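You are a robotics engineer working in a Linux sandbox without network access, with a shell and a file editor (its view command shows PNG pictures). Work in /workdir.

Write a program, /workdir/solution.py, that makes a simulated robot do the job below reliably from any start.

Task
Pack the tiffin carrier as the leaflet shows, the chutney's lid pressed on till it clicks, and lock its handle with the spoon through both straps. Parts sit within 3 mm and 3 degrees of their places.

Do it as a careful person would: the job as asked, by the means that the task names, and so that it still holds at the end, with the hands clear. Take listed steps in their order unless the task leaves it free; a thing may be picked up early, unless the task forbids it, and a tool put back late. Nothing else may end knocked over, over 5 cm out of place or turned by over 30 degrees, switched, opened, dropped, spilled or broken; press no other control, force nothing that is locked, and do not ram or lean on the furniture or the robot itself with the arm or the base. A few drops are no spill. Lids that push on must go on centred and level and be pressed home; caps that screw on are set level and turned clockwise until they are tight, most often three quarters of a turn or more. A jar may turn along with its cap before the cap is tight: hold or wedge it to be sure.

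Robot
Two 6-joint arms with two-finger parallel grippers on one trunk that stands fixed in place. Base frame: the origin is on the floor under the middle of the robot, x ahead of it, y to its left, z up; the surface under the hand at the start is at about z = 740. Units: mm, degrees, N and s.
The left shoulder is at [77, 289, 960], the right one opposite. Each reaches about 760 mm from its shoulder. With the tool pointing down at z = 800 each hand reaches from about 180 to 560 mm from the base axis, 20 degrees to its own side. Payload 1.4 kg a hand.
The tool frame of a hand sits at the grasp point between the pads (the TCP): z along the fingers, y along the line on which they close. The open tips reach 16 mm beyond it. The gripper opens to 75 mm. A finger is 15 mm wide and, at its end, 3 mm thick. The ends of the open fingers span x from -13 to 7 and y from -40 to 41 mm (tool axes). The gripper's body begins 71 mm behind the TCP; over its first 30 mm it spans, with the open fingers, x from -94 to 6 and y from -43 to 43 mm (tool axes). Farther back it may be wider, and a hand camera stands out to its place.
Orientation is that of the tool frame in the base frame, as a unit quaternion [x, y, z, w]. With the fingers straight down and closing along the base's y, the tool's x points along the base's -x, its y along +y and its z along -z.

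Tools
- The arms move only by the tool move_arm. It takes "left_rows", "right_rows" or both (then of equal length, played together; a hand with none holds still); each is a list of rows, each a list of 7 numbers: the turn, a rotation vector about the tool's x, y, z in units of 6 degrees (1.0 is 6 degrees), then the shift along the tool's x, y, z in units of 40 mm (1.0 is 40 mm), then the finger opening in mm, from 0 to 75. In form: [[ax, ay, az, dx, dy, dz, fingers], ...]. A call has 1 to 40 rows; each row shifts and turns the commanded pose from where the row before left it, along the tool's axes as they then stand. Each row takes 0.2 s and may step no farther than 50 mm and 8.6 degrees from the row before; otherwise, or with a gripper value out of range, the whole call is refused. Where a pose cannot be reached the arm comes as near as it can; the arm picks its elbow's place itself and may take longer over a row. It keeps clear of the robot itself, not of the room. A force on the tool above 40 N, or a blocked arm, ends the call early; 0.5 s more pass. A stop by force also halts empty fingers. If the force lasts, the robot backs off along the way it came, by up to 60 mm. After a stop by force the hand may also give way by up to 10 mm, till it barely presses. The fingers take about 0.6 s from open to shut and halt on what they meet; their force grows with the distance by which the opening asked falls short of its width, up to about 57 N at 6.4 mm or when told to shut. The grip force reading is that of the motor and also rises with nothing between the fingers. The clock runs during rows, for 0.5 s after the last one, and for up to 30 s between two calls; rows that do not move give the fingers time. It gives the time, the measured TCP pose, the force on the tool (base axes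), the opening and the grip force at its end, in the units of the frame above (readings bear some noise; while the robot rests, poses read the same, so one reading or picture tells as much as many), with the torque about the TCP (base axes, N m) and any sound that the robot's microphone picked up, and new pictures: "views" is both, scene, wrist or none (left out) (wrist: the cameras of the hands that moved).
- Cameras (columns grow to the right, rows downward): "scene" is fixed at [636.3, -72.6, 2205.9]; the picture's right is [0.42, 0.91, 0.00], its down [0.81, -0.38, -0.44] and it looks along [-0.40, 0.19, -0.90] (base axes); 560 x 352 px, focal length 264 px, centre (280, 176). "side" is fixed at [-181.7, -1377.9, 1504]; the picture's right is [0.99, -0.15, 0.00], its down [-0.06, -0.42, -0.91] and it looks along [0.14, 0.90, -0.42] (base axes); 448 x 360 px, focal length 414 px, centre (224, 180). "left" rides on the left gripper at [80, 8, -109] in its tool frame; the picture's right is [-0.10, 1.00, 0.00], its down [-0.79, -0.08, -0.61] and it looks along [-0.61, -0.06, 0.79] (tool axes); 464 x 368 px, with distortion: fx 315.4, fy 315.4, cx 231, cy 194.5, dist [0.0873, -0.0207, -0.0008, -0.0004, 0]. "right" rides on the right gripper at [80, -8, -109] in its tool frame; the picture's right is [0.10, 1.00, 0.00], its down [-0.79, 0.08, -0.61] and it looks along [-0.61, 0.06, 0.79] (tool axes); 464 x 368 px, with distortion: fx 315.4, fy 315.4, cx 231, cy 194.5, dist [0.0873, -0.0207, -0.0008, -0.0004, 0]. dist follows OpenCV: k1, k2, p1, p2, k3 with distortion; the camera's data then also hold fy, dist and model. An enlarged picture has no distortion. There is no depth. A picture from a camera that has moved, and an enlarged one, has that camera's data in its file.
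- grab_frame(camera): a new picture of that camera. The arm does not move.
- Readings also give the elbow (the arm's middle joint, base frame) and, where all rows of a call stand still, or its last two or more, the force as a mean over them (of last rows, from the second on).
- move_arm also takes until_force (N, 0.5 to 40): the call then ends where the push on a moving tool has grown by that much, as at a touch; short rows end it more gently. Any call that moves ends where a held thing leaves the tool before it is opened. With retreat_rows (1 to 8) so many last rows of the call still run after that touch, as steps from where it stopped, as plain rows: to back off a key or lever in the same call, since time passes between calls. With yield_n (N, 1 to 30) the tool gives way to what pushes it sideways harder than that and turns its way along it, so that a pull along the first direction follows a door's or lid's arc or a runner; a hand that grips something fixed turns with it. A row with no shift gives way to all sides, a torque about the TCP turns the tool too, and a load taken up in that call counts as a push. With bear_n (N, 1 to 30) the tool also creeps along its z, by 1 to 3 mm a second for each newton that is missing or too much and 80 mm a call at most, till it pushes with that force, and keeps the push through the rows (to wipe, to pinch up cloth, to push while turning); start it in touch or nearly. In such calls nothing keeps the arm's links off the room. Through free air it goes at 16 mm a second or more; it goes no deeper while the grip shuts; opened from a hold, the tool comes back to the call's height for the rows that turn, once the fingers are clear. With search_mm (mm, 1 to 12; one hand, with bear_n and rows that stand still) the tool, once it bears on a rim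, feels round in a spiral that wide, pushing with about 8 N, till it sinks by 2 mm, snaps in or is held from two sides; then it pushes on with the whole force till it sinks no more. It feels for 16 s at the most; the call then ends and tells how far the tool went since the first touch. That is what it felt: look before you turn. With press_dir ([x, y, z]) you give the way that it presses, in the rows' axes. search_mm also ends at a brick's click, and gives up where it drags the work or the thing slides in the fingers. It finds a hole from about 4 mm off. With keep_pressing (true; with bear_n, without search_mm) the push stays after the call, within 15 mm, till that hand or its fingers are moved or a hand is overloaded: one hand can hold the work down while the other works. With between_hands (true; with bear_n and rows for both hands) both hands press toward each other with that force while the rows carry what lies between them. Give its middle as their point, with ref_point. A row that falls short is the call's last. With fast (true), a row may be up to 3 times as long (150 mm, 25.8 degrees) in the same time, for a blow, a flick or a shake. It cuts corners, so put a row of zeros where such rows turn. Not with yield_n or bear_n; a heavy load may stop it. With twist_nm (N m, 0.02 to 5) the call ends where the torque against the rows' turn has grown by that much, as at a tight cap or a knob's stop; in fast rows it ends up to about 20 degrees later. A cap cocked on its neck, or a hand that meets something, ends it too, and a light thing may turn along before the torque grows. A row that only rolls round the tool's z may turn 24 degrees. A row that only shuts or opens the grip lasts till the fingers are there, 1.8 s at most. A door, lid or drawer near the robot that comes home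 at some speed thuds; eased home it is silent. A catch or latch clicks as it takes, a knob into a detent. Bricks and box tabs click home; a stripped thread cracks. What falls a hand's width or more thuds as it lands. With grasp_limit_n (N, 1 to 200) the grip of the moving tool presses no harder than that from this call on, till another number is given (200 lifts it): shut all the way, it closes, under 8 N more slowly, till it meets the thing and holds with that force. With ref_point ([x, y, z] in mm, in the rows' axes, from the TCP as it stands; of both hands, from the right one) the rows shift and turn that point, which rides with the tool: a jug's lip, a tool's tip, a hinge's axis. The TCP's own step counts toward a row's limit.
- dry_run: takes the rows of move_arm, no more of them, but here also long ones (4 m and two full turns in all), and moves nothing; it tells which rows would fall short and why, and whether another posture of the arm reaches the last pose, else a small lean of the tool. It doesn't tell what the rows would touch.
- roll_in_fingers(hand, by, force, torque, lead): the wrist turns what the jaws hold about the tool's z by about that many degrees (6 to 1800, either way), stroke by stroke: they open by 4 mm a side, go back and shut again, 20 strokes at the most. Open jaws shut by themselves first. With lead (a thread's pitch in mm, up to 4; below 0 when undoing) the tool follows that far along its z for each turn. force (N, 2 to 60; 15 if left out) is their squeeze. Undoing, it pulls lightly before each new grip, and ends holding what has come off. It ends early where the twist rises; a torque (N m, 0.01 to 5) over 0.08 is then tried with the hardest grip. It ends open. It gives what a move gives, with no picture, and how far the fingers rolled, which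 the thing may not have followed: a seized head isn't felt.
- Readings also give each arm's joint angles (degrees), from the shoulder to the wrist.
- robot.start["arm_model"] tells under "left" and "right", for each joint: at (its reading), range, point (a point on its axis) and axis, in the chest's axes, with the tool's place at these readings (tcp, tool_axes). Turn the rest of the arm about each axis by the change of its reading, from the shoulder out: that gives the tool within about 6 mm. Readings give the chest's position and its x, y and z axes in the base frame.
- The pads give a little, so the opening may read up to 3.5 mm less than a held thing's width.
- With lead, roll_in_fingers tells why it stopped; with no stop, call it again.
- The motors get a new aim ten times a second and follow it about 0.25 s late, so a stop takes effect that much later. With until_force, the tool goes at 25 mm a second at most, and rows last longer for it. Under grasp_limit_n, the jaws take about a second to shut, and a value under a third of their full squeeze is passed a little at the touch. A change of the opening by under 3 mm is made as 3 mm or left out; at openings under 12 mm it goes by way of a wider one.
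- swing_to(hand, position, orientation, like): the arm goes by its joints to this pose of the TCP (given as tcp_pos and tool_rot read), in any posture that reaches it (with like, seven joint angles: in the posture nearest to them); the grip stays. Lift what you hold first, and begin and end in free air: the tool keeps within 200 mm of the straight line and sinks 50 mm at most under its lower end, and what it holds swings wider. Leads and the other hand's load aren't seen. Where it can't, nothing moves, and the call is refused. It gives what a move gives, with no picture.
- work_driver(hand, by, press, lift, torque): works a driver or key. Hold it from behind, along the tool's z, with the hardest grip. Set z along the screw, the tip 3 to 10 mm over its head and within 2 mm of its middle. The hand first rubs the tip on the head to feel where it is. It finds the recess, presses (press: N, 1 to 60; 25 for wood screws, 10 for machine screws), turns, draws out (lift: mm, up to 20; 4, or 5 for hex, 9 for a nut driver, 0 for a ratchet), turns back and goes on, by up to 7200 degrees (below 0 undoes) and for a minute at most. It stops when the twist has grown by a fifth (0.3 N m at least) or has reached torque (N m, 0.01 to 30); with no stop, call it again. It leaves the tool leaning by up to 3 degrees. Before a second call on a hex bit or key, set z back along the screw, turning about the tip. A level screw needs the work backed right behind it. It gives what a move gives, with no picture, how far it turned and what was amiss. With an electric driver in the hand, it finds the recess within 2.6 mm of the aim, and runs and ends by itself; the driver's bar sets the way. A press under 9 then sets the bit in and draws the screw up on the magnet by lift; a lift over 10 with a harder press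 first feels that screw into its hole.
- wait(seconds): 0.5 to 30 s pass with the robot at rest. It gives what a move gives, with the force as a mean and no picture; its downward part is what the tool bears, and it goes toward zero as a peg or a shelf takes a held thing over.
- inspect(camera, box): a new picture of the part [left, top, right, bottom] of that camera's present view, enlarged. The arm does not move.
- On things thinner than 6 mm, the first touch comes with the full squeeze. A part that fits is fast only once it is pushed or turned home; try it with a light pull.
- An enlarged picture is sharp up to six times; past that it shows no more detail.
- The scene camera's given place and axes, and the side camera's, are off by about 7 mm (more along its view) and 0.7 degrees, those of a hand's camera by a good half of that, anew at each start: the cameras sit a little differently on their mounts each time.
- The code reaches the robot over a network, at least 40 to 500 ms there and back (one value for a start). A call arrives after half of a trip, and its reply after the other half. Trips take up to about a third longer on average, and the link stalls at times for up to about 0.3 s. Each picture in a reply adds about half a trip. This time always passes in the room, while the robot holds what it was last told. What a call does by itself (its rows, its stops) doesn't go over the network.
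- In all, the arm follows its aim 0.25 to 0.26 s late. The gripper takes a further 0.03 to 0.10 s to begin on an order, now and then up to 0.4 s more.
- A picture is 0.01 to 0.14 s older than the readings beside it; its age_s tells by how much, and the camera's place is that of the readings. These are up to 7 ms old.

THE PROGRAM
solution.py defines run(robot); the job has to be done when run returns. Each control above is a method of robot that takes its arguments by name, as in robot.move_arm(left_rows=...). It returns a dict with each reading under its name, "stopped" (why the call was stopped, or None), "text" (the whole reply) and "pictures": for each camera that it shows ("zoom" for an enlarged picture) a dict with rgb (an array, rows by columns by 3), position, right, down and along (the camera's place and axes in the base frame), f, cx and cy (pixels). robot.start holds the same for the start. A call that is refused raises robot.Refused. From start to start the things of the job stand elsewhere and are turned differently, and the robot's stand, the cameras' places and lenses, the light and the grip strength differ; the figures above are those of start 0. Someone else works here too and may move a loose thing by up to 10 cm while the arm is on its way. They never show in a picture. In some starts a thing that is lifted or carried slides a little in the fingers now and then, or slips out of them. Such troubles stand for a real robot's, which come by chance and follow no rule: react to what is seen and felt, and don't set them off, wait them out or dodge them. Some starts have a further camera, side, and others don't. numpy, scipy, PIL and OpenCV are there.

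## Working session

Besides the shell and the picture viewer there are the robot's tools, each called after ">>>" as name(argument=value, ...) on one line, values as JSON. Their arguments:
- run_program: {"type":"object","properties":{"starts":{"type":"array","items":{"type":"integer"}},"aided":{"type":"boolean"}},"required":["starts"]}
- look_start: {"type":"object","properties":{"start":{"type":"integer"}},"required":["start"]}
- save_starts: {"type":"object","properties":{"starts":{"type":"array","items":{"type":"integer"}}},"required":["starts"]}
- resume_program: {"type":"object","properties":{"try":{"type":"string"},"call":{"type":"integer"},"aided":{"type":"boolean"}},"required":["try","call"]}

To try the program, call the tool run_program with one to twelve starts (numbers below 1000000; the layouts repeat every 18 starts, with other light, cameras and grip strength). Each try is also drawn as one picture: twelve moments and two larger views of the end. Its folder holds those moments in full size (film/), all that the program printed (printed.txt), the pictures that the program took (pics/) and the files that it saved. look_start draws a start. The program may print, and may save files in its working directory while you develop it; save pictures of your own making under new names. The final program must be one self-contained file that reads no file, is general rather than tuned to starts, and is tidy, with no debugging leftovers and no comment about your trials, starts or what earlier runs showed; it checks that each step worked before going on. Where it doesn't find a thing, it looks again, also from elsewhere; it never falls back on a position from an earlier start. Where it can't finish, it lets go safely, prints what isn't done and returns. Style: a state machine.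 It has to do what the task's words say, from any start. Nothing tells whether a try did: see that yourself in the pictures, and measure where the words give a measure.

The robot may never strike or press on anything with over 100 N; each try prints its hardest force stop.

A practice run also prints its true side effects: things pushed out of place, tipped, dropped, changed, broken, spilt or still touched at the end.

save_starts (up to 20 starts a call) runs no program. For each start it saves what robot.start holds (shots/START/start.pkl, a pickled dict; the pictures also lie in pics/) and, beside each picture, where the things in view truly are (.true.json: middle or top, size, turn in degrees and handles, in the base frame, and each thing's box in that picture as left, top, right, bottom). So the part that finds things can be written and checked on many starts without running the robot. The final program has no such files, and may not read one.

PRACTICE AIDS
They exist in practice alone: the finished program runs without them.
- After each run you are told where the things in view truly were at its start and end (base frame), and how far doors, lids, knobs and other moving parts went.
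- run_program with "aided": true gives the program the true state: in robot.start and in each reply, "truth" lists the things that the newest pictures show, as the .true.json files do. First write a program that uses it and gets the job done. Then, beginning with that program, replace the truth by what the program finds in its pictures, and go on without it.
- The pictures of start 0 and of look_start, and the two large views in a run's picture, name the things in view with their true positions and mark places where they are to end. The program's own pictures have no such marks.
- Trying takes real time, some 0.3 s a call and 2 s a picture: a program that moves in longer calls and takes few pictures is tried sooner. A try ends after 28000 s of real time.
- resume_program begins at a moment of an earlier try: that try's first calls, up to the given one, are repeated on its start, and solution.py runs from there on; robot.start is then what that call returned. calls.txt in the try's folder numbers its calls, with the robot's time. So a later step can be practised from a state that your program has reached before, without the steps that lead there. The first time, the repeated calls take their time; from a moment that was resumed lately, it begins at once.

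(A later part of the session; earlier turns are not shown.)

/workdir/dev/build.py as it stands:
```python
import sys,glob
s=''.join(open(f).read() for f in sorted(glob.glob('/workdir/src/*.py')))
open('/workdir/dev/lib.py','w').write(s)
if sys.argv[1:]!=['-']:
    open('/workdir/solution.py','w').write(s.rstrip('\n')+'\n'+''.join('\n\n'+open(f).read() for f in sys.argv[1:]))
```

```bash
cd /workdir; cat src/h_room.py src/i_plan.py
```

```text
# ----------------------------------------------------------------------------------------------
# The room: clearances, routes and viewpoints
# ----------------------------------------------------------------------------------------------

LIFT = 55 * EZ
PARKED = np.array([-25.0, -10, 90, 60, 90, 0])
UNSURVEYED = Shape("unsurveyed space", boxes=[[(150, -900, 900), (900, 900, 915)], [(650, -900, 900), (660, 900, 1030)]])


class Room:
    """What is known to stand on the table, and how the arms get past it."""

    def __init__(self, arms):
        self.arms, self.things, self.frame, self.bare = arms, [], None, None
        self.fixtures = [Thing(STAND, np.eye(4)), Thing(UNSURVEYED, np.eye(4))]
        self.floor = UNSURVEYED.boxes[0][1, 2]
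        self.rng = np.random.default_rng(0)

    def other(self, arm):
        return self.arms[arm is self.arms[0]]

    def on_carrier(self, at):
        return length((at - self.frame.pose)[:2, 3]) < 55

    def way_off(self, shape, at):
        """The straight move that frees a thing from where it sits."""
        if not self.on_carrier(at):
            return LIFT
        if shape is SPOON:
            return (180 - (at - self.frame.pose)[:3, 3] @ at[:3, 0]) * at[:3, 0]
        if shape in (TIN, LID, HANDLE):
            return (self.frame.pose[2, 3] + FRAME.top + 12 - at[2, 3]) * EZ
        return 35 * EZ if shape is CAP else LIFT

    def loads(self):
        """The things in the hands, where they now are."""
        for arm in self.arms:
            if arm.held:
                arm.held.pose = arm.pose @ arm.grasp
        return [arm.held for arm in self.arms if arm.held]

    def body_of(self, arm):
        """An arm as things that the other one has to keep away from."""
        joints = arm.chain.frames(arm.q)[1]
        links = Shape("arm", rods=[[a, b, 55] for a, b in itertools.pairwise(joints[:4])],
                      balls=[[p, (70, 70, 70)] for p in joints[2:5]])
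        hand = Shape("hand", boxes=[[(-105, -70, -170), (120, 70, -45)], [(-70, -60, -45), (20, 60, 25)]])
        held = [Thing(arm.held.shape, arm.pose @ arm.grasp)] if arm.held else []
        return [Thing(links, np.eye(4)), Thing(hand, arm.pose), *held]

    def clearance(self, tools, opening, without=None, held=None, most=12):
        """How far the hand at these poses, with a thing held in its frame, stays from the things."""
        things = [thing for thing in self.things if thing is not without]
        skin = np.vstack([np.zeros((0, 3))] + [thing.skin for thing in things])
        gaps = gap_to(things, transform(tools, finger_corners(opening)[:, :3].reshape(-1, 3)), most).min(1)
        for first in range(0, len(tools), 100):
            local = transform(inverse(tools[first:first + 100]), skin)
            i, j = np.nonzero(np.all(np.abs(local - [8, 0, -92]) < np.add([102, 64, 108], most), axis=-1))
            np.minimum.at(gaps, first + i, hand_distance(local[i, j], opening))
            if held and things:
                gaps[first:first + 100] = np.minimum(gaps[first:first + 100], gap_to([held], local, most).min(1))
        return gaps

    def elbow_room(self, arm, q, opening, held=None, most=40):
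        """How far the arm in these postures stays from the fixtures, the other arm and its own shoulder."""
        tools, joints, _ = arm.chain.frames(arm.link_angles(q))
        load = [transform(held.pose, held.shape.skin[::3])] if held else []
        points = transform(tools, np.vstack([hand_points(opening), *load]))
        forearm = np.linspace(joints[:, 2], joints[:, 3], 7, axis=1)
        own = np.concatenate([joints[:, :1], np.linspace(joints[:, 1], joints[:, 2], 7, axis=1)], 1)
        around_it = self.fixtures + self.body_of(self.other(arm))
        return np.min([gap_to(around_it, points, most).min(1), gap_to(around_it, forearm, most + 45).min(1) - 45,
                       length(points[:, ::3, None] - own[:, None]).min((1, 2)) - 65], axis=0)

    def leeway(self, arm, q, most=40):
        """How far the arm in these postures, as it now is, stays from everything."""
        opening, tools = max(arm.width, arm.opening), arm.pose_at(q)
        held = arm.held and Thing(arm.held.shape, arm.grasp)
        points = np.vstack([hand_points(opening), *([transform(held.pose, held.shape.skin)] if held else [])])
        return np.min([self.elbow_room(arm, q, opening, held, most), self.clearance(tools, opening, None, held, most),
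                       transform(tools, points)[..., 2].min(1) - self.floor], axis=0)

    def postures(self, arm, count):
        """Random postures with the hand over the table."""
        q = self.rng.uniform([-45, -50, 45, -75, 25, -105], [95, 70, 160, 80, 155, 105], (count, 6))
        tools = arm.chain.forward(q)
        x, y, z = tools[:, :3, 3].T
        return q[(x > 190) & (np.abs(y) < 620) & (z > 955) & (z < 1200) & (tools[:, 2, 2] < 0.3)]

    def route(self, arm, goal):
        """The shortest way to a posture, of some random ones, that keeps well clear of everything."""
        ends = np.array([arm.q, goal])
        raised = [[q] + [r for r in arm.joints_for(pose(at=np.outer([50, 110], EZ)) @ arm.pose_at(q))
                         if arm.chain.margin(r) > 0] + [q - [0, 12, 0, 0, 0, 0]] for q in ends]
        routes = [[a, b] for a in raised[0] for b in raised[1]]
        for a, b in routes * 14:
            via = (a + b) / 2 + self.rng.normal(size=6) * self.rng.uniform(0, 1) * [25, 20, 20, 15, 10, 20]
            via[1] -= self.rng.uniform(0, 25)
            if arm.chain.margin(via) > 0:
                routes.append([a, via, b])
        paths = [joint_path([ends[0], *vias, goal], 2.5) for vias in routes]
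        lengths = [length(np.diff(path, axis=0) * [1, 1, 0.7, 0.4, 0.4, 0.2]).sum() for path in paths]
        at_ends = self.leeway(arm, ends) - 1.5
        for wanted, most_tilt in ((30, 14), (16, 25)):
            for i in np.argsort(lengths):
                tools = arm.pose_at(paths[i])
                if arm.held and arm.held.shape is CUP and tilt_of(tools @ arm.grasp).max() > most_tilt:
                    continue
                gone = np.abs(paths[i][:, None] - ends).max(-1)
                needed = np.minimum(wanted, (at_ends + 0.5 * gone).min(1))
                if all(np.all(self.leeway(arm, paths[i][k::4]) >= needed[k::4]) for k in range(4)):
                    return [q for q in routes[i] if np.abs(q - ends).max(1).min() > 0] + [goal]
        raise Setback("no free way for the %s arm" % arm.side)

    def travel(self, arm, goal):
        if np.abs(goal - arm.q).max() > 1:
            arm.swing(*self.route(arm, goal), step=3 if arm.held else 5)

    def park(self):
        for arm in self.arms:
            if not arm.held:
                self.travel(arm, PARKED)

    def viewpoint(self, arm, points, eyes):
        """A posture, and its worth, from which the camera sees points well and not as from other eyes."""
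        middle, count = points.mean(0), 4000
        nearest = np.clip(3.4 * length(points - middle).max(), 200, 360)
        ways = unit(self.rng.normal(size=(count, 3)) + 1.3 * EZ)
        ranges = nearest + self.rng.exponential(70, count)
        sideways = unit(np.cross(ways, self.rng.normal(size=(count, 3))))
        rots = np.stack([sideways, np.cross(sideways, ways), -ways], -1) @ turn(EX, -15)
        cameras = pose(rots, middle + ranges[:, None] * ways)
        q = arm.joints_for(cameras @ inverse(arm.mount), rounds=3)
        worth = -ranges / 400 - 3 * (ways[:, 2] - 0.8) ** 2 - np.abs(q - arm.q).max(1) / 400
        for eye in eyes:
            worth -= 1.5 * np.clip(ways @ unit(eye - middle), 0, 1) ** 4
        index = np.flatnonzero(arm.chain.margin(q) > 3)
        index = index[np.argsort(-worth[index])[:400]]
        index = index[self.leeway(arm, q[index]) > 25][:40] if len(index) else index
        if not len(index):
            return None, -np.inf
        hiding, some = self.things + self.body_of(self.other(arm)), points[::len(points) // 40 + 1]
        seen = [in_sight(hiding, some, camera[:3, 3]) & in_picture(camera, some) for camera in cameras[index]]
        worth = worth[index] + 3 * np.mean(seen, axis=1)
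        return q[index[worth.argmax()]], worth.max()

    def sighting(self, arm, tool, points):
        """A posture with the hand close to a pose, and turned like it, whose camera sees some points."""
        steps = np.arange(-140, 141, 28)
        offsets = grid(steps, steps, [0, 35, 70, 120])
        tools, points = pose(at=offsets) @ tool, points[::len(points) // 40 + 1]
        local, eye = transform(inverse(tools), points), arm.mount[:3, 3]
        x, y, z = np.moveaxis(transform(inverse(arm.mount), local), -1, 0)
        seen = (np.abs(x) < 0.68 * z) & (y > -0.56 * z) & (y < 0.3 * z)
        for reach in range(80, 150, 4):
            seen[seen] = hand_distance(eye + reach * unit(local[seen] - eye), arm.width) > 2
        if arm.held:
            seen[seen] = in_sight([Thing(arm.held.shape, arm.grasp)], local[seen], eye)
        worth = np.minimum(seen.mean(1), 0.85) - length(offsets) / 450
        q = arm.joints_for(tools)
        index = np.flatnonzero(arm.chain.margin(q) > 1)
        index = index[np.argsort(-worth[index])[:120]]
        index = index[self.leeway(arm, q[index]) > 14]
        if not len(index):
            raise Setback("the %s hand cannot get a view there" % arm.side)
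        return q[index[0]]

    def views_of(self, points, count, earlier=()):
        """Pictures of some points from different sides, taken by whichever hands are empty."""
        views = []
        for _ in range(count + 3):
            eyes = [view.pose[:3, 3] for view in [*earlier, *views]]
            options = [(*self.viewpoint(arm, points, eyes), arm) for arm in self.arms if not arm.held]
            q, _, arm = max(options, key=lambda option: option[1])
            if q is not None:
                with suppress(Setback):
                    self.travel(arm, q)
                    views.append(arm.look_at(points))
            if len(views) == count:
                return views
        raise Setback("no hand can get a view")

    def tour(self, with_leaflet):
        """Pictures of the whole table."""
        views = []
        for arm in self.arms:
            self.park()
            for q in [] if arm.held else self.survey_postures(arm, with_leaflet):
                with suppress(Setback):
                    self.travel(arm, q)
                    views.append(arm.look())
        self.park()
        return views

    def survey_postures(self, arm, with_leaflet):
        """Postures from which the camera sees the arm's side of the table a few times over, and
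        others, as unlike as can be, from which it sees the print of the leaflet behind the things."""
        q = self.postures(arm, 16000)
        q = q[self.leeway(arm, q) > 35]
        cameras = arm.pose_at(q) @ arm.mount
        table = grid(np.arange(170, 790, 40), arm.sign * np.arange(-80, 680, 40), [TABLE_Z])
        ways = table - cameras[:, None, :3, 3]
        worth = in_picture(cameras, table) * unit(ways)[..., 2] ** 2 / np.maximum(length(ways), 330) ** 2
        worth /= worth.max(0) + 1e-12
        chosen, seen = [], np.zeros(len(table))
        for _ in range(13):
            chosen.append(np.argmax(np.sqrt(worth) @ (seen + 0.15) ** -2))
            seen += worth[chosen[-1]]
        backdrop = grid([800], np.arange(-150, 351, 50), [820, 880, 940])
        facing = np.flatnonzero(in_picture(cameras, backdrop).mean(1) > 0.6)
        for _ in range(12 * with_leaflet):
            unlike = length(((q[facing, None] - q[chosen[12:]]) / q[facing].std(0))).min(1)
            chosen.append(facing[unlike.argmax()])
        tour = [arm.q]
        while chosen:
            tour.append(q[chosen.pop(np.abs(q[chosen] - tour[-1]).max(1).argmin())])
        return tour[1:]


def in_picture(cameras, points):
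    """Whether hand cameras at these poses show the points beyond their open fingers."""
    x, y, z = np.moveaxis(transform(inverse(cameras), points), -1, 0)
    return (y > -0.56 * z) & (np.abs(x) < 0.67 * z) & ((y < -0.15 * z) | (np.abs(x) < 0.22 * z) & (y < 0.3 * z))


# ----------------------------------------------------------------------------------------------
# Planning how a thing is taken up and put down
# ----------------------------------------------------------------------------------------------

class Grip:
    """The ways in which a shape can be held: the hand's poses on it, each with a cost.

    The point of the thing lies between the pads at a spot: x and z in the hand's axes. The openings
    are the thing's width and those on the way in and out. slack is how far the thing may lie off
    its pose in the hand's axes."""

    def __init__(self, point, spot, openings, force, slack, headings=(0,), rolls=(0,), roll_cost=1.0):
        self.width, self.approach, self.release = openings
        self.force, self.slack = force, slack
        angles = grid(headings, np.arange(-25, 46, 5), rolls)
        self.grasps = pose(hand_rotation(*angles.T), point) @ shift(-spot[0], 0, -spot[1])
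        self.costs = ((angles[:, 1] - 10) / 45) ** 2 + roll_cost * (angles[:, 2] / 20) ** 2

    def holds(self, width):
        return max(1, self.width - 8.3) < width < self.width + 2.5


BY_WALL, ACROSS, AS_BALL = (1.2, 0.3, 1.2, 0.5, 1, 0), (1, 0.4, 1, 0.5, 1.5, 0), (1.2, 0.5, 1.2, 0, 0, 0)
GRIPS = {
    TIN: Grip((0, 58.6, 39), (-3.6, 7), (2.8, 24, 13), 200, BY_WALL, headings=(0, 180)),
    LID: Grip((0, 58.6, 13.5), (-1.6, 12), (2.8, 24, 13), 200, BY_WALL, headings=(0, 180)),
    PADDU: Grip((0, 0, 13), (0, 11), (40, 51, 42), 3, AS_BALL, rolls=np.arange(-15, 16, 5)),
    IDLI: Grip((0, 0, 10), (0, 11.5), (46, 56, 48), 3, AS_BALL, rolls=np.arange(-12, 13, 4), roll_cost=3),
    LADDU: Grip((0, 0, 15), (0, 10), (34, 46, 36.5), 3, AS_BALL, rolls=np.arange(-15, 16, 5)),
    CUP: Grip((0, 0, 20), (-3.2, 8), (44, 58, 51), 15, ACROSS),
    CAP: Grip((0, 0, 8), (-1.4, 12.5), (48, 62, 55), 12, ACROSS),
    HANDLE: Grip((0, 0, 38), (-4, 6), (18, 40, 32), 200, (1, 0.3, 1, 1.5, 1, 0.4), rolls=np.arange(-60, 61, 10), roll_cost=0.15),
    SPOON: Grip((100.5, 0, 2), (-2, 11), (28, 44, 38), 200, (1, 0.3, 1, 2, 2, 2), headings=(0, 180), rolls=np.arange(-20, 21, 5)),
}
NO_WAY = -99.0
MOST_BRUSH = 1.8   # how far a finger may push a loose thing aside, where there is no better way


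class Move(NamedTuple):
    """A thing's way to a place. The hand's poses lead from free air to the thing and to the place."""
    arm: Arm
    thing: Thing
    opening: float
    grasp: np.ndarray
    to_thing: list
    to_place: list
    merit: float


def turned(shape, at, step):
    """The poses in which a shape would look the same."""
    yaws = np.arange(0, 360, step if shape in ROUND else 360 if shape is SPOON else 180)
    return at @ upright(np.zeros(3), yaws)


class Planner:
    """Chooses arm, grasp and heading so that the hand is within reach and clear at both ends."""

    def __init__(self, room):
        self.room = room

    def merits(self, arm, tools, opening, back, without):
        """How good poses of the hand are, from 0 downward."""
        flat, merits = tools.reshape(-1, 4, 4), np.full(tools.shape[:-2], NO_WAY)
        q = arm.joints_for(np.array([flat, shift(*back) @ flat]), rounds=2)
        margins = arm.chain.margin(q).min(0)
        index = np.flatnonzero(margins > 0.5)
        if len(index):
            bulk = hand_points(opening)
            lowest = transform(flat[index], bulk[bulk[:, 2] < -30])[..., 2].min(1) - TABLE_Z
            gaps = np.min([self.room.clearance(flat[index], opening, without), lowest - 10,
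                           self.room.elbow_room(arm, q[0, index], opening) - 15], axis=0)
            merits.flat[index] = np.where(gaps > -MOST_BRUSH, -12 * np.exp(-gaps / 2.5) - 3 * np.exp(-margins[index] / 2), NO_WAY)
        return merits

    def way_out(self, arm, tool, opening, first, without, held=None):
        """Poses that lead from free air to a pose of the hand, ending with a first step backward."""
        raised = shift(*first) @ tool
        needed = min(4.5, self.room.clearance(tool[None], opening, without)[0] - 0.7)
        if self.room.clearance(pose(at=np.outer(np.linspace(0, 1, 13), first)) @ tool, opening, without).min() < needed:
            return None
        homeward = unit((arm.chain.points[0] - tool[:3, 3]) * [1, 1, 0])
        for way in (EZ, -tool[:3, 2], unit(EZ + 0.5 * homeward), unit(EZ + tool[:3, 0]), unit(EZ + 2 * homeward)):
            tools = pose(at=np.outer(np.arange(0, 180, 6), way)) @ raised
            gaps = self.room.clearance(tools, opening, without, held, 20)
            q = arm.joints_for(tools)
            passable = (gaps > needed) & (arm.chain.margin(q) > 0) & (self.room.elbow_room(arm, q, opening, held) > 12)
            free = np.flatnonzero(np.logical_and.accumulate(passable) & (gaps > 16))
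            if len(free):
                return [tools[free[0]]] * bool(free[0]) + [raised, tool]
        return None

    def way_to(self, arm, tools, costs, opening, back, without=None):
        """The merit of the best of some poses of the hand, and the way there, if any."""
        merits = self.merits(arm, tools, opening, back, without) - costs
        held = arm.held and Thing(arm.held.shape, arm.grasp)
        for i in np.argsort(-merits, axis=None)[:30]:
            way = merits.flat[i] > NO_WAY and self.way_out(arm, tools.reshape(-1, 4, 4)[i], opening, back, without, held)
            if way:
                return merits.flat[i], way
        return NO_WAY, None

    def onward(self, arm, place):
        """A way to a place for the thing in a hand, held as it is."""
        shape = arm.held.shape
        tools = turned(shape, place, 5) @ inverse(arm.grasp)
        return self.way_to(arm, tools, 0, GRIPS[shape].release, self.room.way_off(shape, place))[1]

    def pressing(self, thing):
        """An arm and a way that bring a corner of the shut fingertips onto the middle of a thing's top."""
        angles = grid(np.arange(0, 360, 10), np.arange(-20, 31, 5))
        corners = np.outer(np.sign(angles[:, 1]), 5 * EX) + FINGER[0, 0] * EZ
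        tools = pose(hand_rotation(*angles.T), transform(thing.pose, thing.shape.top * EZ)) @ pose(at=-corners)
        options = [(*self.way_to(arm, tools, (angles[:, 1] / 20) ** 2, 0, 30 * EZ, thing), arm) for arm in self.room.arms]
        _, way, arm = max(options, key=lambda option: option[0])
        if not way:
            raise Setback("no hand can press on the %s" % thing.shape.name)
        return arm, way

    def placings(self, arm, things, place, back):
        """Merits and poses of the hand with one of the things at a place, by grasp and heading."""
        grip, gone = GRIPS[things[0].shape], things[0] if len(things) == 1 else None
        tools = turned(things[0].shape, place, 5) @ grip.grasps[:, None]
        return self.merits(arm, tools, grip.release, back, gone) - grip.costs[:, None], tools

    def takings(self, arm, thing, at, wanted, opening):
        """Merits and poses of the hand on a thing that stands somewhere, for the wanted grasps."""
        tools = turned(thing.shape, at, 10) @ GRIPS[thing.shape].grasps[:, None]
        merits = np.full(tools.shape[:2], NO_WAY)
        merits[wanted] = self.merits(arm, tools[wanted], opening, 60 * EZ, thing)
        return merits, tools

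    def move(self, arm, thing, placings, back, snug):
        """The best way for an arm to bring a thing to its place, if any. Snug fingers open no wider than they must."""
        grip, (placing, at_place) = GRIPS[thing.shape], placings
        opening = grip.release if snug else grip.approach
        taking, at_thing = self.takings(arm, thing, thing.pose, placing.max(1) > NO_WAY, opening + 4 * (not snug))
        for _ in range(40):
            totals = taking.max(1) + placing.max(1)
            i = totals.argmax()
            if totals[i] <= NO_WAY:
                break
            j, k = taking[i].argmax(), placing[i].argmax()
            backward = self.room.way_off(thing.shape, thing.pose) if snug else 65 * unit(EZ - 2 * at_thing[i, j, :3, 2])
            held = Thing(thing.shape, inverse(grip.grasps[i]))
            to_thing = self.way_out(arm, at_thing[i, j], opening, backward, thing, held if snug else None)
            to_place = self.way_out(arm, at_place[i, k], grip.release, back, thing, held)
            if to_thing and to_place:
                return Move(arm, thing, opening, grip.grasps[i], to_thing, to_place, totals[i] - 3 * snug)
            (placing if to_thing else taking)[i, k if to_thing else j] = NO_WAY
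        return None

    def best_move(self, things, placings, back):
        moves, roomy = [], max(merits.max() for merits, _ in placings.values()) - 5
        for snug in (True,) if self.room.on_carrier(things[0].pose) else (False, True):
            moves += filter(None, [self.move(arm, thing, options, back, snug) for arm, options in placings.items() for thing in things])
            if any(move.merit > roomy for move in moves):
                break
        return max(moves, key=lambda move: move.merit, default=None)

    def plan(self, things, place, may_relay):
        """A move of one of the things to the place or, where that is much better, to a bare spot
        from which a hand can take it there. Also tells which of the two it is."""
        back = self.room.way_off(things[0].shape, place)
        placings = {arm: self.placings(arm, things, place, back) for arm in self.room.arms}
        direct = self.best_move(things, placings, back)
        best, to_beat = direct, direct.merit + 2 if direct else NO_WAY
        if not may_relay or max(merits.max() for merits, _ in placings.values()) <= to_beat:
            return direct, True
        second = max(placings, key=lambda arm: placings[arm][0].max())
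        onward = placings[second][0].max(1)
        for spot in self.relay_spots(things, second):
            taking = self.takings(second, things[0], spot, onward > onward.max() - 2, GRIPS[things[0].shape].approach + 4)[0]
            rest = (taking.max(1) + onward).max()
            if rest > to_beat:
                move = self.best_move(things, {arm: self.placings(arm, things, spot, LIFT) for arm in placings}, LIFT)
                if move and move.merit + rest > to_beat:
                    best, to_beat = move, move.merit + rest + 1
        return best, best is direct

    def relay_spots(self, things, second):
        """Bare spots that lie well for the arm nearest to the things and for a second arm."""
        shape, (spots, flat) = things[0].shape, self.room.bare
        first = min(self.room.arms, key=lambda arm: min(length(t.middle - arm.chain.points[0]) for t in things))
        room = np.minimum(flat + 12, gap_to(self.room.things, spots + 8 * EZ, 200)) - shape.radius
        reaches = [length((spots - arm.chain.points[0])[:, :2]) for arm in (first, second)]
        costs = np.abs(reaches[0] - 400) ** 2 + 1.5 * np.abs(reaches[1] - 360) ** 2 - 200 * np.minimum(room, 60)
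        costs[room < 18] = np.inf
        for _ in range(8):
            if np.isfinite(costs.min()):
                spot = spots[costs.argmin()]
                costs[length(spots - spot) < 55] = np.inf
                for yaw in [0] if shape in ROUND else range(0, 360 if shape is SPOON else 180, 45):
                    yield upright(spot, yaw)
```

```bash
cd /workdir; cat src/j_hands.py; sed -n 1,200p src/k_packer.py
```

```text
# ----------------------------------------------------------------------------------------------
# Taking things up and putting them down, by the sight of the hand that does it
# ----------------------------------------------------------------------------------------------

class Lost(Setback):
    """A thing is not where it was."""

    def __init__(self, thing):
        super().__init__("the %s is not where it was" % thing.shape.name)
        self.thing = thing


def refit(room, thing, views, spread, axes=None, original=None):
    """Measures a thing's pose anew, close to where it is thought to be. False if it is hidden."""
    others = [other for other in room.things + room.loads() if other not in (thing, original)]
    for scale in (1, 3):
        fit = Fit(thing.shape, thing.pose, views, scale * np.array(spread), others, axes)
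        if fit.seen < 0.11 and scale == 1:
            return False
        if fit.seen >= 0.11 and fit.support > 0.72:
            thing.pose = fit.pose
            return True
    raise Lost(thing)


def enter(room, arm, way):
    """Brings the hand through free air to the first of some poses and then along the others."""
    room.travel(arm, arm.joints_for(way[0]))
    arm.way_back = way[:1]
    for tool in way[1:]:
        arm.glide(tool)
        arm.way_back.append(tool)


def leave(arm):
    """Takes the hand back into free air by the way it came."""
    if arm.way_back:
        with arm.yielding():
            ease(arm, arm.way_back[-1], 30, within=2.5, tries=1)
    while arm.way_back:
        arm.glide(arm.way_back.pop(), step=10)


def take(room, move):
    arm, thing, grip = move.arm, move.thing, GRIPS[move.thing.shape]
    *way, tool = move.to_thing
    arm.fingers(move.opening)
    enter(room, arm, way)
    planned, back = thing.pose, unit((way[-1] - tool)[:3, 3])
    spread = [2.5, 2.5, 0.7, 0, 0, 0 if thing.shape in ROUND else 1.5]
    for distance in (30, 0):
        refit(room, thing, [arm.look_at(thing.skin)], spread)
        goal = thing.pose @ inverse(planned) @ tool
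        if length((goal - tool)[:3, 3]) > 7:
            raise Setback("the %s has moved" % thing.shape.name)
        arm.way_back[-1] = thing.pose @ inverse(planned) @ way[-1]
        if distance:
            arm.creep(shift(*distance * back) @ goal, 40, 1.1)
    with arm.yielding():
        if not ease(arm, goal, 16, within=1.1, tries=4):
            raise Lost(thing)
    arm.fingers(grip.width - 9, grip.force)
    if not grip.holds(arm.width):
        arm.fingers(move.opening)
        raise Lost(thing)
    arm.held, arm.grasp = thing, inverse(move.grasp)
    room.things.remove(thing)
    if not room.on_carrier(thing.pose):
        arm.glide(shift(z=15) @ arm.pose, step=5)
    leave(arm)
    look_in_hand(room, arm)


def look_in_hand(room, arm, view=None):
    """Measures how the held thing lies between the pads, along which it may slide and turn."""
    shape = arm.held.shape
    squeezed = [[middle, (radii[0], arm.width / 2 + 0.4, radii[2])] for middle, radii in shape.balls]
    thing = Thing(Shape(shape.name, balls=squeezed, soft=True) if shape.soft else shape, arm.pose @ arm.grasp)
    view = view or arm.look_at(thing.skin)
    refit(room, thing, [view], GRIPS[shape].slack, view.hand, arm.held)
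    arm.grasp = inverse(view.hand) @ thing.pose


def hand_for(arm, place, planned):
    """The hand's pose that puts the held thing at a place, turned as planned as far as it may be."""
    shape, as_planned = arm.held.shape, planned @ arm.grasp
    if shape.soft:
        return shift(*transform(place, shape.middle) - transform(as_planned, shape.middle)) @ planned
    alike = turned_like(place, as_planned)
    if shape not in ROUND:
        alike = place @ upright(np.zeros(3), 180.0 * (place[:3, 0] @ as_planned[:3, 0] < 0))
    return alike @ inverse(arm.grasp)


def ease(arm, goal, stride, point=(0, 0, 0), within=1.2, tries=2):
    """Moves straight to a pose, stride by stride. False if something bars the way."""
    start = arm.pose
    travel = (goal - start)[:3, 3]
    way = unit(travel)
    for share in np.linspace(1, 0, int(length(travel) / stride) + 2)[1:]:
        stop = shift(*-share * travel) @ goal
        arm.glide(stop, step=5)
        arm.settle(stop, within, point, tries=tries)
        short = (transform(stop, point) - transform(arm.pose, point)) @ way
        if short > 3.5:
            break
    return short <= 3.5


def let_go(room, arm):
    """Opens the fingers and draws them straight up, away from what they held."""
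    thing, = room.loads()
    arm.held = None
    room.things.append(thing)
    arm.fingers(GRIPS[thing.shape].release)
    if thing.shape is SPOON:
        arm.way_back = [shift(z=40) @ arm.pose]
    else:
        arm.way_back[-1] = shift(z=(arm.way_back[-1] - arm.pose)[2, 3]) @ arm.pose
    leave(arm)


# ----------------------------------------------------------------------------------------------
# The job
# ----------------------------------------------------------------------------------------------

class Step(NamedTuple):
    """A part's place on the last part of some shape, with x along the spoon toward its bowl."""
    shape: Shape
    base: Shape
    offset: tuple


LEAFLET = [
    Step(TIN, FRAME, (0, 0, 3)),
    *(Step(PADDU, TIN, (x, y, 5)) for y in (-22.6, 22.6) for x in (-22.9, 22.9)),
    Step(TIN, TIN, (0, 0, 42)),
    *(Step(IDLI, TIN, (x, y, 5)) for x, y in ((-25.7, -14.8), (25.7, -14.8), (0, 29.7))),
    Step(TIN, TIN, (0, 0, 42)),
    Step(CUP, TIN, (0, 18, 5)),
    *(Step(LADDU, TIN, (x, -24, 5)) for x in (-24, 24)),
    Step(CAP, CUP, (0, 0, 19.5)),
    Step(LID, TIN, (0, 0, 42)),
    Step(HANDLE, FRAME, (0, 0, 146)),
    Step(SPOON, FRAME, (0, 0, 150)),
]
KIT = {FRAME: 1, TIN: 3, LID: 1, HANDLE: 1, REST: 1, SPOON: 1, CUP: 1, CAP: 1, PADDU: 4, LADDU: 2, IDLI: 3}
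MOST_SETBACKS = 8     # at one step
MOST_PLACINGS = 3     # of a part that lies only a little off its place
HOVER = 8.0           # height over its place at which a part is lined up
SPOON_TIP = np.array([-90.3, 0, 1.5])


class Packer:
    """The state machine. Each state is a method that returns the next one."""

    def __init__(self, robot):
        self.robot, self.arms = robot, [Arm(robot, side) for side in ("left", "right")]
        self.room = Room(self.arms)
        self.planner = Planner(self.room)
        self.packed, self.missing, self.survey_views = {}, [], []
        self.number, self.move, self.direct, self.goal, self.way = 0, None, True, None, None
        self.setbacks, self.placings, self.relays = Counter(), Counter(), Counter()
        self.clicked = False

    # The carrier

    def base(self, number):
        earlier = [self.room.frame] + [self.packed[n] for n in sorted(self.packed) if n < number]
        return [thing for thing in earlier if thing.shape is LEAFLET[number].base][-1]

    def place(self, number):
        """A part's place; halfway between where its base and the frame would have it."""
        frame, base = self.room.frame.pose, self.base(number)
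        middle = base.pose[:3, 3] + (frame - base.pose)[:3, 3] * [0.5, 0.5, 0] * (base.shape is not CUP)
        return pose(frame[:3, :3], middle) @ shift(*LEAFLET[number].offset)

    def target(self):
        """Where the present part is let go. Fingers have no room beside food that is all the way down."""
        return shift(z=HOVER * LEAFLET[self.number].shape.soft) @ self.place(self.number)

    def miss(self, number, part):
        return max(length((part.pose - self.place(number))[:3, 3]), 1.4 * tilt_of(part.pose))

    def parts(self):
        return [self.room.frame, *self.packed.values()]

    def top(self):
        """The uppermost of frame, tins and lid."""
        return max((part for part in self.parts() if part.shape in (FRAME, TIN, LID)), key=lambda part: part.pose[2, 3])

    def shift_carrier(self, change):
        for thing in [thing for thing in self.room.things if self.room.on_carrier(thing.pose)]:
            thing.pose = change @ thing.pose

    def carrier_shift(self, view):
        """How far from where it is thought to be a view shows the top of the carrier."""
        top = self.top()
        seen = Thing(top.shape, top.pose)
        try:
            refit(self.room, seen, [view], [2.5, 2.5, 1, 0, 0, 1.5 * (top.shape is FRAME)], original=top)
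        except Lost:
            raise Lost(self.room.frame) from None
        return shift(*(seen.pose - top.pose)[:3, 3])

    def measure_carrier(self, views, trusted=True):
        """Brings the carrier and the views into agreement: the carrier follows the first view if that
        is trusted, and the views then follow the carrier."""
        for view in views:
            change = self.carrier_shift(view)
            if trusted and view is views[0]:
                self.shift_carrier(change)
            else:
                view.pose, view.hand = inverse(change) @ view.pose, inverse(change) @ view.hand
        refit(self.room, self.room.frame, views, [0.7, 0.7, 0, 0, 0, 1.5])

    def landmarks(self):
        """The points of the carrier that matter for the present step."""
        shape, top = LEAFLET[self.number].shape, self.top()
        rim = transform(top.pose, 60 * around(24) + top.shape.rings[-1][3] * EZ)
        straps = transform(self.room.frame.pose, grid([-63.5, 63.5], [-11, 11], np.linspace(150, FRAME.top, 6)))
        return np.vstack([rim, straps]) if shape.radius > 30 else rim

    # States

    def run(self):
        state = self.survey
        while state:
            state = self.step(state)

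    def step(self, state):
        try:
            return state()
        except (Setback, self.robot.Refused) as setback:
            print("Setback:", setback)
            self.setbacks[self.number] += 1
            if isinstance(setback, Lost):
                self.forget(setback.thing)
            return self.recover if self.setbacks[self.number] < 2 * MOST_SETBACKS else self.report

    def survey(self):
        """Calibrates the arms and finds everything on the table."""
        room, views = self.room, self.survey_views
        views += room.tour(with_leaflet=True)
        calibration = Calibration(self.arms, views)
        calibration.solve()
        for arm in self.arms:
            arm.table_colour = table_colour([view for view in views if view.arm is arm])
        things = []
        for shape, count in KIT.items():
            things += find(shape, views, things, count, near=things[0].pose[:3, 3] if things and shape is not TIN else None)
            if not things:
                raise Setback("the frame is not to be seen")
        level = levelling(things)
        for arm in self.arms:
            arm.levelling = level
        room.things = [Thing(t.shape, upright(transform(level, t.pose[:3, 3]), heading_of(t.pose[:3, 0]))) for t in things]
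        room.frame, room.floor, room.bare = room.things[0], TABLE_Z, bare_spots(views, things)
        room.fixtures[1:] = [find_leaflet(calibration.points, room.rng)]
        self.missing = [(shape, None) for shape, count in KIT.items() if shape is not REST
                        for _ in range(count - sum(thing.shape is shape for thing in things))]
        return self.orient

    def orient(self):
        """Settles from which of its two like sides the carrier is to take the spoon."""
        def ease_of(at):
            place, spoon = at @ shift(*LEAFLET[-1].offset), Thing(SPOON, at)
            back = self.room.way_off(SPOON, place)
            return max(self.planner.placings(arm, [spoon], place, back)[0].max() for arm in self.arms) - 1.5 * at[1, 0]

        self.room.frame.pose = max(turned(FRAME, self.room.frame.pose, 180), key=ease_of)
        return self.choose

    def choose(self):
        """Plans the move for the first step that is not done."""
        room, waiting = self.room, [n for n in range(len(LEAFLET)) if n not in self.packed]
        if self.missing:
            return self.search
        room.park()
        if not waiting:
            return self.report
        self.number = waiting[0]
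        shape, place = LEAFLET[self.number].shape, self.target()
        loose = [thing for thing in room.things if thing.shape is shape and thing not in self.parts()]
        nearest = min(loose, key=lambda thing: length((thing.pose - place)[:3, 3]))
        again = room.on_carrier(nearest.pose)
        self.move, self.direct = self.planner.plan([nearest] if again else loose, place, not again and self.relays[self.number] < 2)
        if not self.move and self.miss(self.number, nearest) < 8:
            self.packed[self.number] = nearest
            return self.choose
        if not self.move:
            raise Lost(nearest)
        self.way = self.move.to_place
        self.goal = place if self.direct else self.way[-1] @ inverse(self.move.grasp)
        return self.fetch

    def fetch(self):
        take(self.room, self.move)
        return self.sight if self.direct else self.bring

    def sight(self):
        """Measures the carrier with the hand that is about to put something on it."""
        room, arm, points = self.room, self.move.arm, self.landmarks()
        room.park()
        if arm.held.shape is SPOON:
            view, = room.views_of(points, 1)
            room.park()
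        else:
            room.travel(arm, room.sighting(arm, self.target() @ inverse(self.goal) @ self.way[0], points))
            view = arm.look_at(points)
        self.measure_carrier([view])
        if arm.held.shape is CAP:
            refit(room, self.base(self.number), [view], [1.5, 1.5, 0.3, 0, 0, 0])
        change, self.goal = self.target() @ inverse(self.goal), self.target()
        moved = length(twist_between(self.way[-1], change @ self.way[-1])) > 6
        self.way = self.planner.onward(arm, self.goal) if moved else [change @ tool for tool in self.way]
        return self.bring if self.way else self.put_aside

    def put_aside(self):
        """Finds a bare spot for the held thing."""
        arm, self.direct = self.move.arm, False
        for self.goal in self.planner.relay_spots(self.room.loads(), arm):
```

```bash
cd /workdir; sed -n 200,400p src/k_packer.py; cat dev/wrap.py dev/b.sh dev/tr.sh
```

```text
        for self.goal in self.planner.relay_spots(self.room.loads(), arm):
            self.way = self.planner.onward(arm, self.goal)
            if self.way:
                return self.bring
        raise Setback("there is no spot for the %s" % arm.held.shape.name)

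    def bring(self):
        """Brings the held thing to where its straight way into its place begins."""
        room, arm = self.room, self.move.arm
        enter(room, arm, self.way[:-1])
        look_in_hand(room, arm)
        if length(twist_between(self.way[-1], hand_for(arm, self.goal, self.way[-1]))) > 6:
            leave(arm)
            self.way = self.planner.onward(arm, self.goal)
            raise Setback("the %s has slid in the fingers" % arm.held.shape.name)
        return self.thread if self.direct and arm.held.shape is SPOON else self.lower

    def watch(self, points):
        """Measures with the other hand's camera how the held thing lies to the carrier."""
        arm = self.move.arm
        views = self.room.views_of(points, 2)
        self.room.park()
        self.measure_carrier(views, trusted=False)
        refit(self.room, *self.room.loads(), views, [1.5, 1.5, 1.5, 1.5, 1.5, 1.5], arm.pose)
        arm.grasp = inverse(arm.pose) @ arm.held.pose

    def lower(self):
        """Lowers the held thing to its place, lining it up just above."""
        room, arm = self.room, self.move.arm
        shape, point = arm.held.shape, arm.grasp[:3, 3]
        hover = shift(z=0 if shape.soft and self.direct else HOVER + 6 * (shape is CAP))
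        if self.direct and self.placings[self.number] and not shape.soft:
            self.watch(np.vstack([self.landmarks(), room.loads()[0].skin[::8]]))
        self.placings[self.number] += self.direct
        goal, rise = hand_for(arm, self.goal, self.way[-1]), (self.way[-2] - self.way[-1])[2, 3]
        arm.way_back[-1] = shift(z=rise) @ goal
        arm.creep(shift(z=rise - 7) @ goal, 20, 0.8, point)
        with arm.yielding():
            if not ease(arm, hover @ goal, 20, point):
                raise Setback("the %s is held up" % shape.name)
        if self.direct and shape.radius < 30:
            self.measure_carrier([arm.look_at(self.landmarks())])
            goal = hand_for(arm, self.target(), self.way[-1])
        with arm.yielding():
            arm.settle(hover @ goal, 0.6, point, tries=8)
            if not (shape.soft and self.direct):
                ease(arm, shift(z=0 if shape.soft else -1.5) @ goal, 20, point, within=1, tries=1)
        let_go(room, arm)
        return self.press if self.direct and shape is CAP else self.check

    def thread(self):
        """Pushes the spoon through the straps' holes, with a look before each of them."""
        room, arm, way = self.room, self.move.arm, self.goal[:3, 0]

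        def hand(tip_x, z=2.3):
            return shift(*(tip_x - SPOON_TIP[0]) * way + z * EZ) @ self.goal @ inverse(arm.grasp)

        self.placings[self.number] += 1
        arm.creep(hand(82), 20, 1.2, transform(arm.grasp, SPOON_TIP))
        for strap, before, after in ((63.5, 82, -52), (-63.5, -52, SPOON_TIP[0])):
            self.watch(transform(self.goal, grid(before + np.arange(-5, 50, 10), [-8, 8], [4, 14])))
            tip = transform(arm.grasp, SPOON_TIP)
            arm.way_back[-1] = hand(88)
            with arm.yielding():
                arm.creep(hand(strap + 7), 20, 0.7, tip)
                if not (ease(arm, hand(strap - 10), 9, tip, 1.2, 3) and ease(arm, hand(after), 16, tip, 1.2, 3)):
                    raise Setback("the spoon is held up")
        with arm.yielding():
            arm.settle(hand(SPOON_TIP[0], 0.8), 0.7, tries=6)
        let_go(room, arm)
        return self.check

    def press(self):
        """Presses on the middle of the chutney's lid, harder and harder, until it clicks."""
        room, cap = self.room, self.move.thing
        self.move.arm.fingers(75)
        room.park()
        arm, way = self.planner.pressing(cap)
        planned = cap.pose
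        arm.fingers(0, 10)
        enter(room, arm, way[:-1])
        refit(room, cap, [arm.look_at(cap.skin)], [1.5, 1.5, 1, 0, 0, 0])
        touch = cap.pose @ inverse(planned) @ way[-1]
        point = transform(inverse(touch) @ cap.pose, CAP.top * EZ)
        arm.creep(shift(z=6) @ touch, 30, 0.9, point)
        with arm.yielding():
            arm.glide(touch, step=3)
        rest = arm.q
        for force in range(4, 34, 4):
            arm.bear(rest, point, -force * EZ)
            self.clicked |= "click" in arm.reply["text"]
            if self.clicked:
                break
        arm.bear(rest, point, 0 * EZ)
        leave(arm)
        arm.fingers(75)
        return self.check

    def check(self):
        """Looks where the thing has come to lie, and whether those beside it still are in their places."""
        room, thing = self.room, self.move.thing
        self.move.arm.fingers(75)
        thing.pose = upright(transform(thing.pose, thing.shape.middle * EZ) - thing.shape.middle * EZ, heading_of(thing.pose[:3, 0]))
        if not self.direct:
            self.relays[self.number] += 1
            return self.choose
        beside = {n: t for n, t in self.packed.items() if thing.shape.radius < 30 and t.pose[2, 3] > self.top().pose[2, 3]}
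        tops = [t.skin[t.shape.skin[:, 2] > 0.7 * t.shape.top][::4] for t in [thing, *beside.values()]]
        views = room.views_of(np.vstack([self.landmarks(), *tops]), 2)
        self.measure_carrier(views)
        thing.pose = self.place(self.number) @ inverse(self.target()) @ thing.pose
        self.packed[self.number] = thing
        for number, part in {self.number: thing, **beside}.items():
            tilt = 0 if part.shape.soft else 1.5
            if part.shape is not CUP or thing.shape is not CAP:
                refit(room, part, views, [2, 2, 1.5, tilt, tilt, 0 if part.shape in ROUND else 1.5])
        for number, part in {self.number: thing, **beside}.items():
            if self.miss(number, part) > (2.4 if self.placings[number] < MOST_PLACINGS else 6) and not (self.clicked and part.shape in (CUP, CAP)):
                del self.packed[number]
        return self.choose

    def forget(self, thing):
        """Notes that a thing has to be looked for."""
        if thing in self.room.things:
            self.missing.append((thing.shape, thing.pose[:3, 3]))
            if thing is not self.room.frame:
                self.room.things.remove(thing)
                self.packed = {number: part for number, part in self.packed.items() if part is not thing}

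    def recover(self):
        """Backs the hands out, sees what they still hold, and takes the job up again."""
        for arm in self.arms:
            if arm.held:
                arm.fingers(arm.opening, GRIPS[arm.held.shape].force)
                if not GRIPS[arm.held.shape].holds(arm.width):
                    self.missing.append((arm.held.shape, transform(arm.pose, arm.grasp[:3, 3])))
                    arm.held = None
            leave(arm)
            if not arm.held and arm.opening < 75:
                arm.fingers(75)
        give_up = self.setbacks[self.number] >= MOST_SETBACKS
        if self.room.loads():
            if give_up or not (self.direct and self.way) or self.setbacks[self.number] % 3 == 0:
                return self.put_aside
            return self.search if self.missing else self.sight
        return self.report if give_up else self.choose if self.room.frame else self.survey

    def look_around(self, spot, radius, margin):
        """Views of the surroundings of a spot, from well above whatever may stand there, and their area."""
        room = self.room
        room.floor = 2 * spot[2] - TABLE_Z + 5
        try:
            return room.views_of(spot + radius * around(16), 3), spot[:2] + np.array([[-1], [1]]) * (radius + margin + 40)
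        finally:
            room.floor = TABLE_Z

    def search(self):
        """Looks for a thing around where it last was, then all over the table, then at what resembles it."""
        room, (shape, last), levels = self.room, self.missing[-1], [self.place(self.number)[2, 3]]
        if shape is FRAME:
            return self.search_carrier

        def near(spot, radius):
            views, area = self.look_around(np.r_[spot[:2], TABLE_Z + shape.top / 2], radius, shape.radius)
            return find(shape, views, room.things, 1, area, levels=levels)

        found = last is not None and near(last, 110)
        if not found:
            for _, guess in likely_poses(shape, room.tour(with_leaflet=False), room.things, WHOLE_TABLE, levels)[:4]:
                found = found or near(transform(guess, shape.middle), shape.radius)
        if not found:
            raise Setback("the %s is not to be seen" % shape.name)
        room.things += found
        self.missing.pop()
        return self.sight if room.loads() else self.choose

    def search_carrier(self):
        room, top, old = self.room, self.top(), self.room.frame.pose
        views, area = self.look_around(room.frame.middle, 130, FRAME.radius)
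        others = [thing for thing in room.things if not room.on_carrier(thing.pose)]
        new = find_carrier((top.pose - old)[2, 3] + top.shape.rings[-1][3], views, others, area)
        if new is None:
            raise Setback("the carrier is not to be seen")
        self.shift_carrier(max(turned(FRAME, new, 180), key=lambda at: at[:3, 0] @ old[:3, 0]) @ inverse(old))
        self.missing.pop()
        return self.sight if room.loads() else self.choose

    def report(self):
        undone = [step.shape.name for number, step in enumerate(LEAFLET) if number not in self.packed]
        print("Not done: " + ", ".join(undone) if undone else "The carrier is packed and locked.")


def run(robot):
    Packer(robot).run()
_run=run
CALLS=[];FITS=[];TRACE=open('trace.txt','w')
np.set_printoptions(suppress=True,linewidth=170,precision=1)
import re
CALL0=[0]
import builtins
def print(*a): note('!!',*a)
def note(*a): builtins.print(re.sub(' +',' ',' '.join(map(str,(CALL0[0]+len(CALLS),)+a))).replace('[ ','[').replace(' ]',']').replace('-0. ','0 ').replace('. ',' '),file=TRACE,flush=True)
class Spy:
    def __init__(s,r): s.r=r;s.start=r.start;s.Refused=r.Refused
    def __getattr__(s,n):
        def f(**k):
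            o=getattr(s.r,n)(**k);CALLS.append((n,k,{a:b for a,b in o.items() if a!='pictures'}))
            x=[l for l in o['text'].split('\n') if not l.startswith(('left','right','time','chest','taken'))]
            if o['stopped'] or x and n!='inspect': note('!!',n,o['stopped'],x)
            return o
        return f
def hook(cls,name,after):
    old=getattr(cls,name)
    def new(*a,**k):
        r=old(*a,**k);after(r,*a,**k);return r
    setattr(cls,name,new)
def _seen(v,*a,**k): v.n=len(LOG);keep(v,'',call=len(CALLS))
hook(Arm,'look',_seen);hook(Arm,'look_at',_seen)
QUIET=[0]
def _fit(r,f,shape,guess,views,spread,others=(),axes=None):
    if QUIET[0]: return
    ns=[getattr(v,'n',-1) for v in views]
    FITS.append(dict(shape=shape.name,guess=guess,views=ns,spread=spread,others=[(t.shape.name,t.pose) for t in others],axes=axes,parts=[(t.shape.name,t.pose) for t in getattr(shape,"parts",[])],**f.__dict__))
    note('F%d'%(len(FITS)-1),shape.name,ns,f.pose[:3,3],'d',twist_between(guess,f.pose),'sup %.2f seen %.2f'%(f.support,f.seen),f.doubt)
hook(Arm,'bear',lambda r,a,rest,pt,f:note('bear',f[2],transform(a.pose,pt)-transform(a.pose_at(rest),pt),a.q-rest,'F',a.force))
hook(Fit,'__init__',_fit)
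hook(Arm,'settle',lambda r,a,g,*x,**k:note('settle %.1f'%r,a.side[0],g[:3,3],twist_between(g,a.pose),'F',a.force))
hook(Arm,'fingers',lambda r,a,*x,**k:note('fingers',a.side[0],x,a.width,a.reply[a.side+'_finger_force']))
def run(robot):
    try: _run(Spy(robot))
    finally: save();pickle.dump(CALLS,open('calls.pkl','wb'));pickle.dump(FITS,open('fits.pkl','wb'))
#!/bin/bash
cd /workdir; [ -n "$1" ] && echo "$1" > dev/cfg.json; python3 dev/build.py dev/util.py dev/e9.py dev/wrap.py && python3 -m py_compile solution.py
#!/bin/bash
# tr.sh RUN [ntail]
for d in /workdir/runs/$1*; do echo $d | sed 's/.*runs.//'; grep -E "${G:-==|!!}" $d/trace.txt | cut -c1-${W:-130} | sed 's/== //' | awk '/PLACED/{sub(/.*PLACED/,"");printf " ->%s",$0;next}{printf "\n%s",$0}'; echo; tail -n ${2:-3} $d/trace.txt | cut -c1-130; done
```

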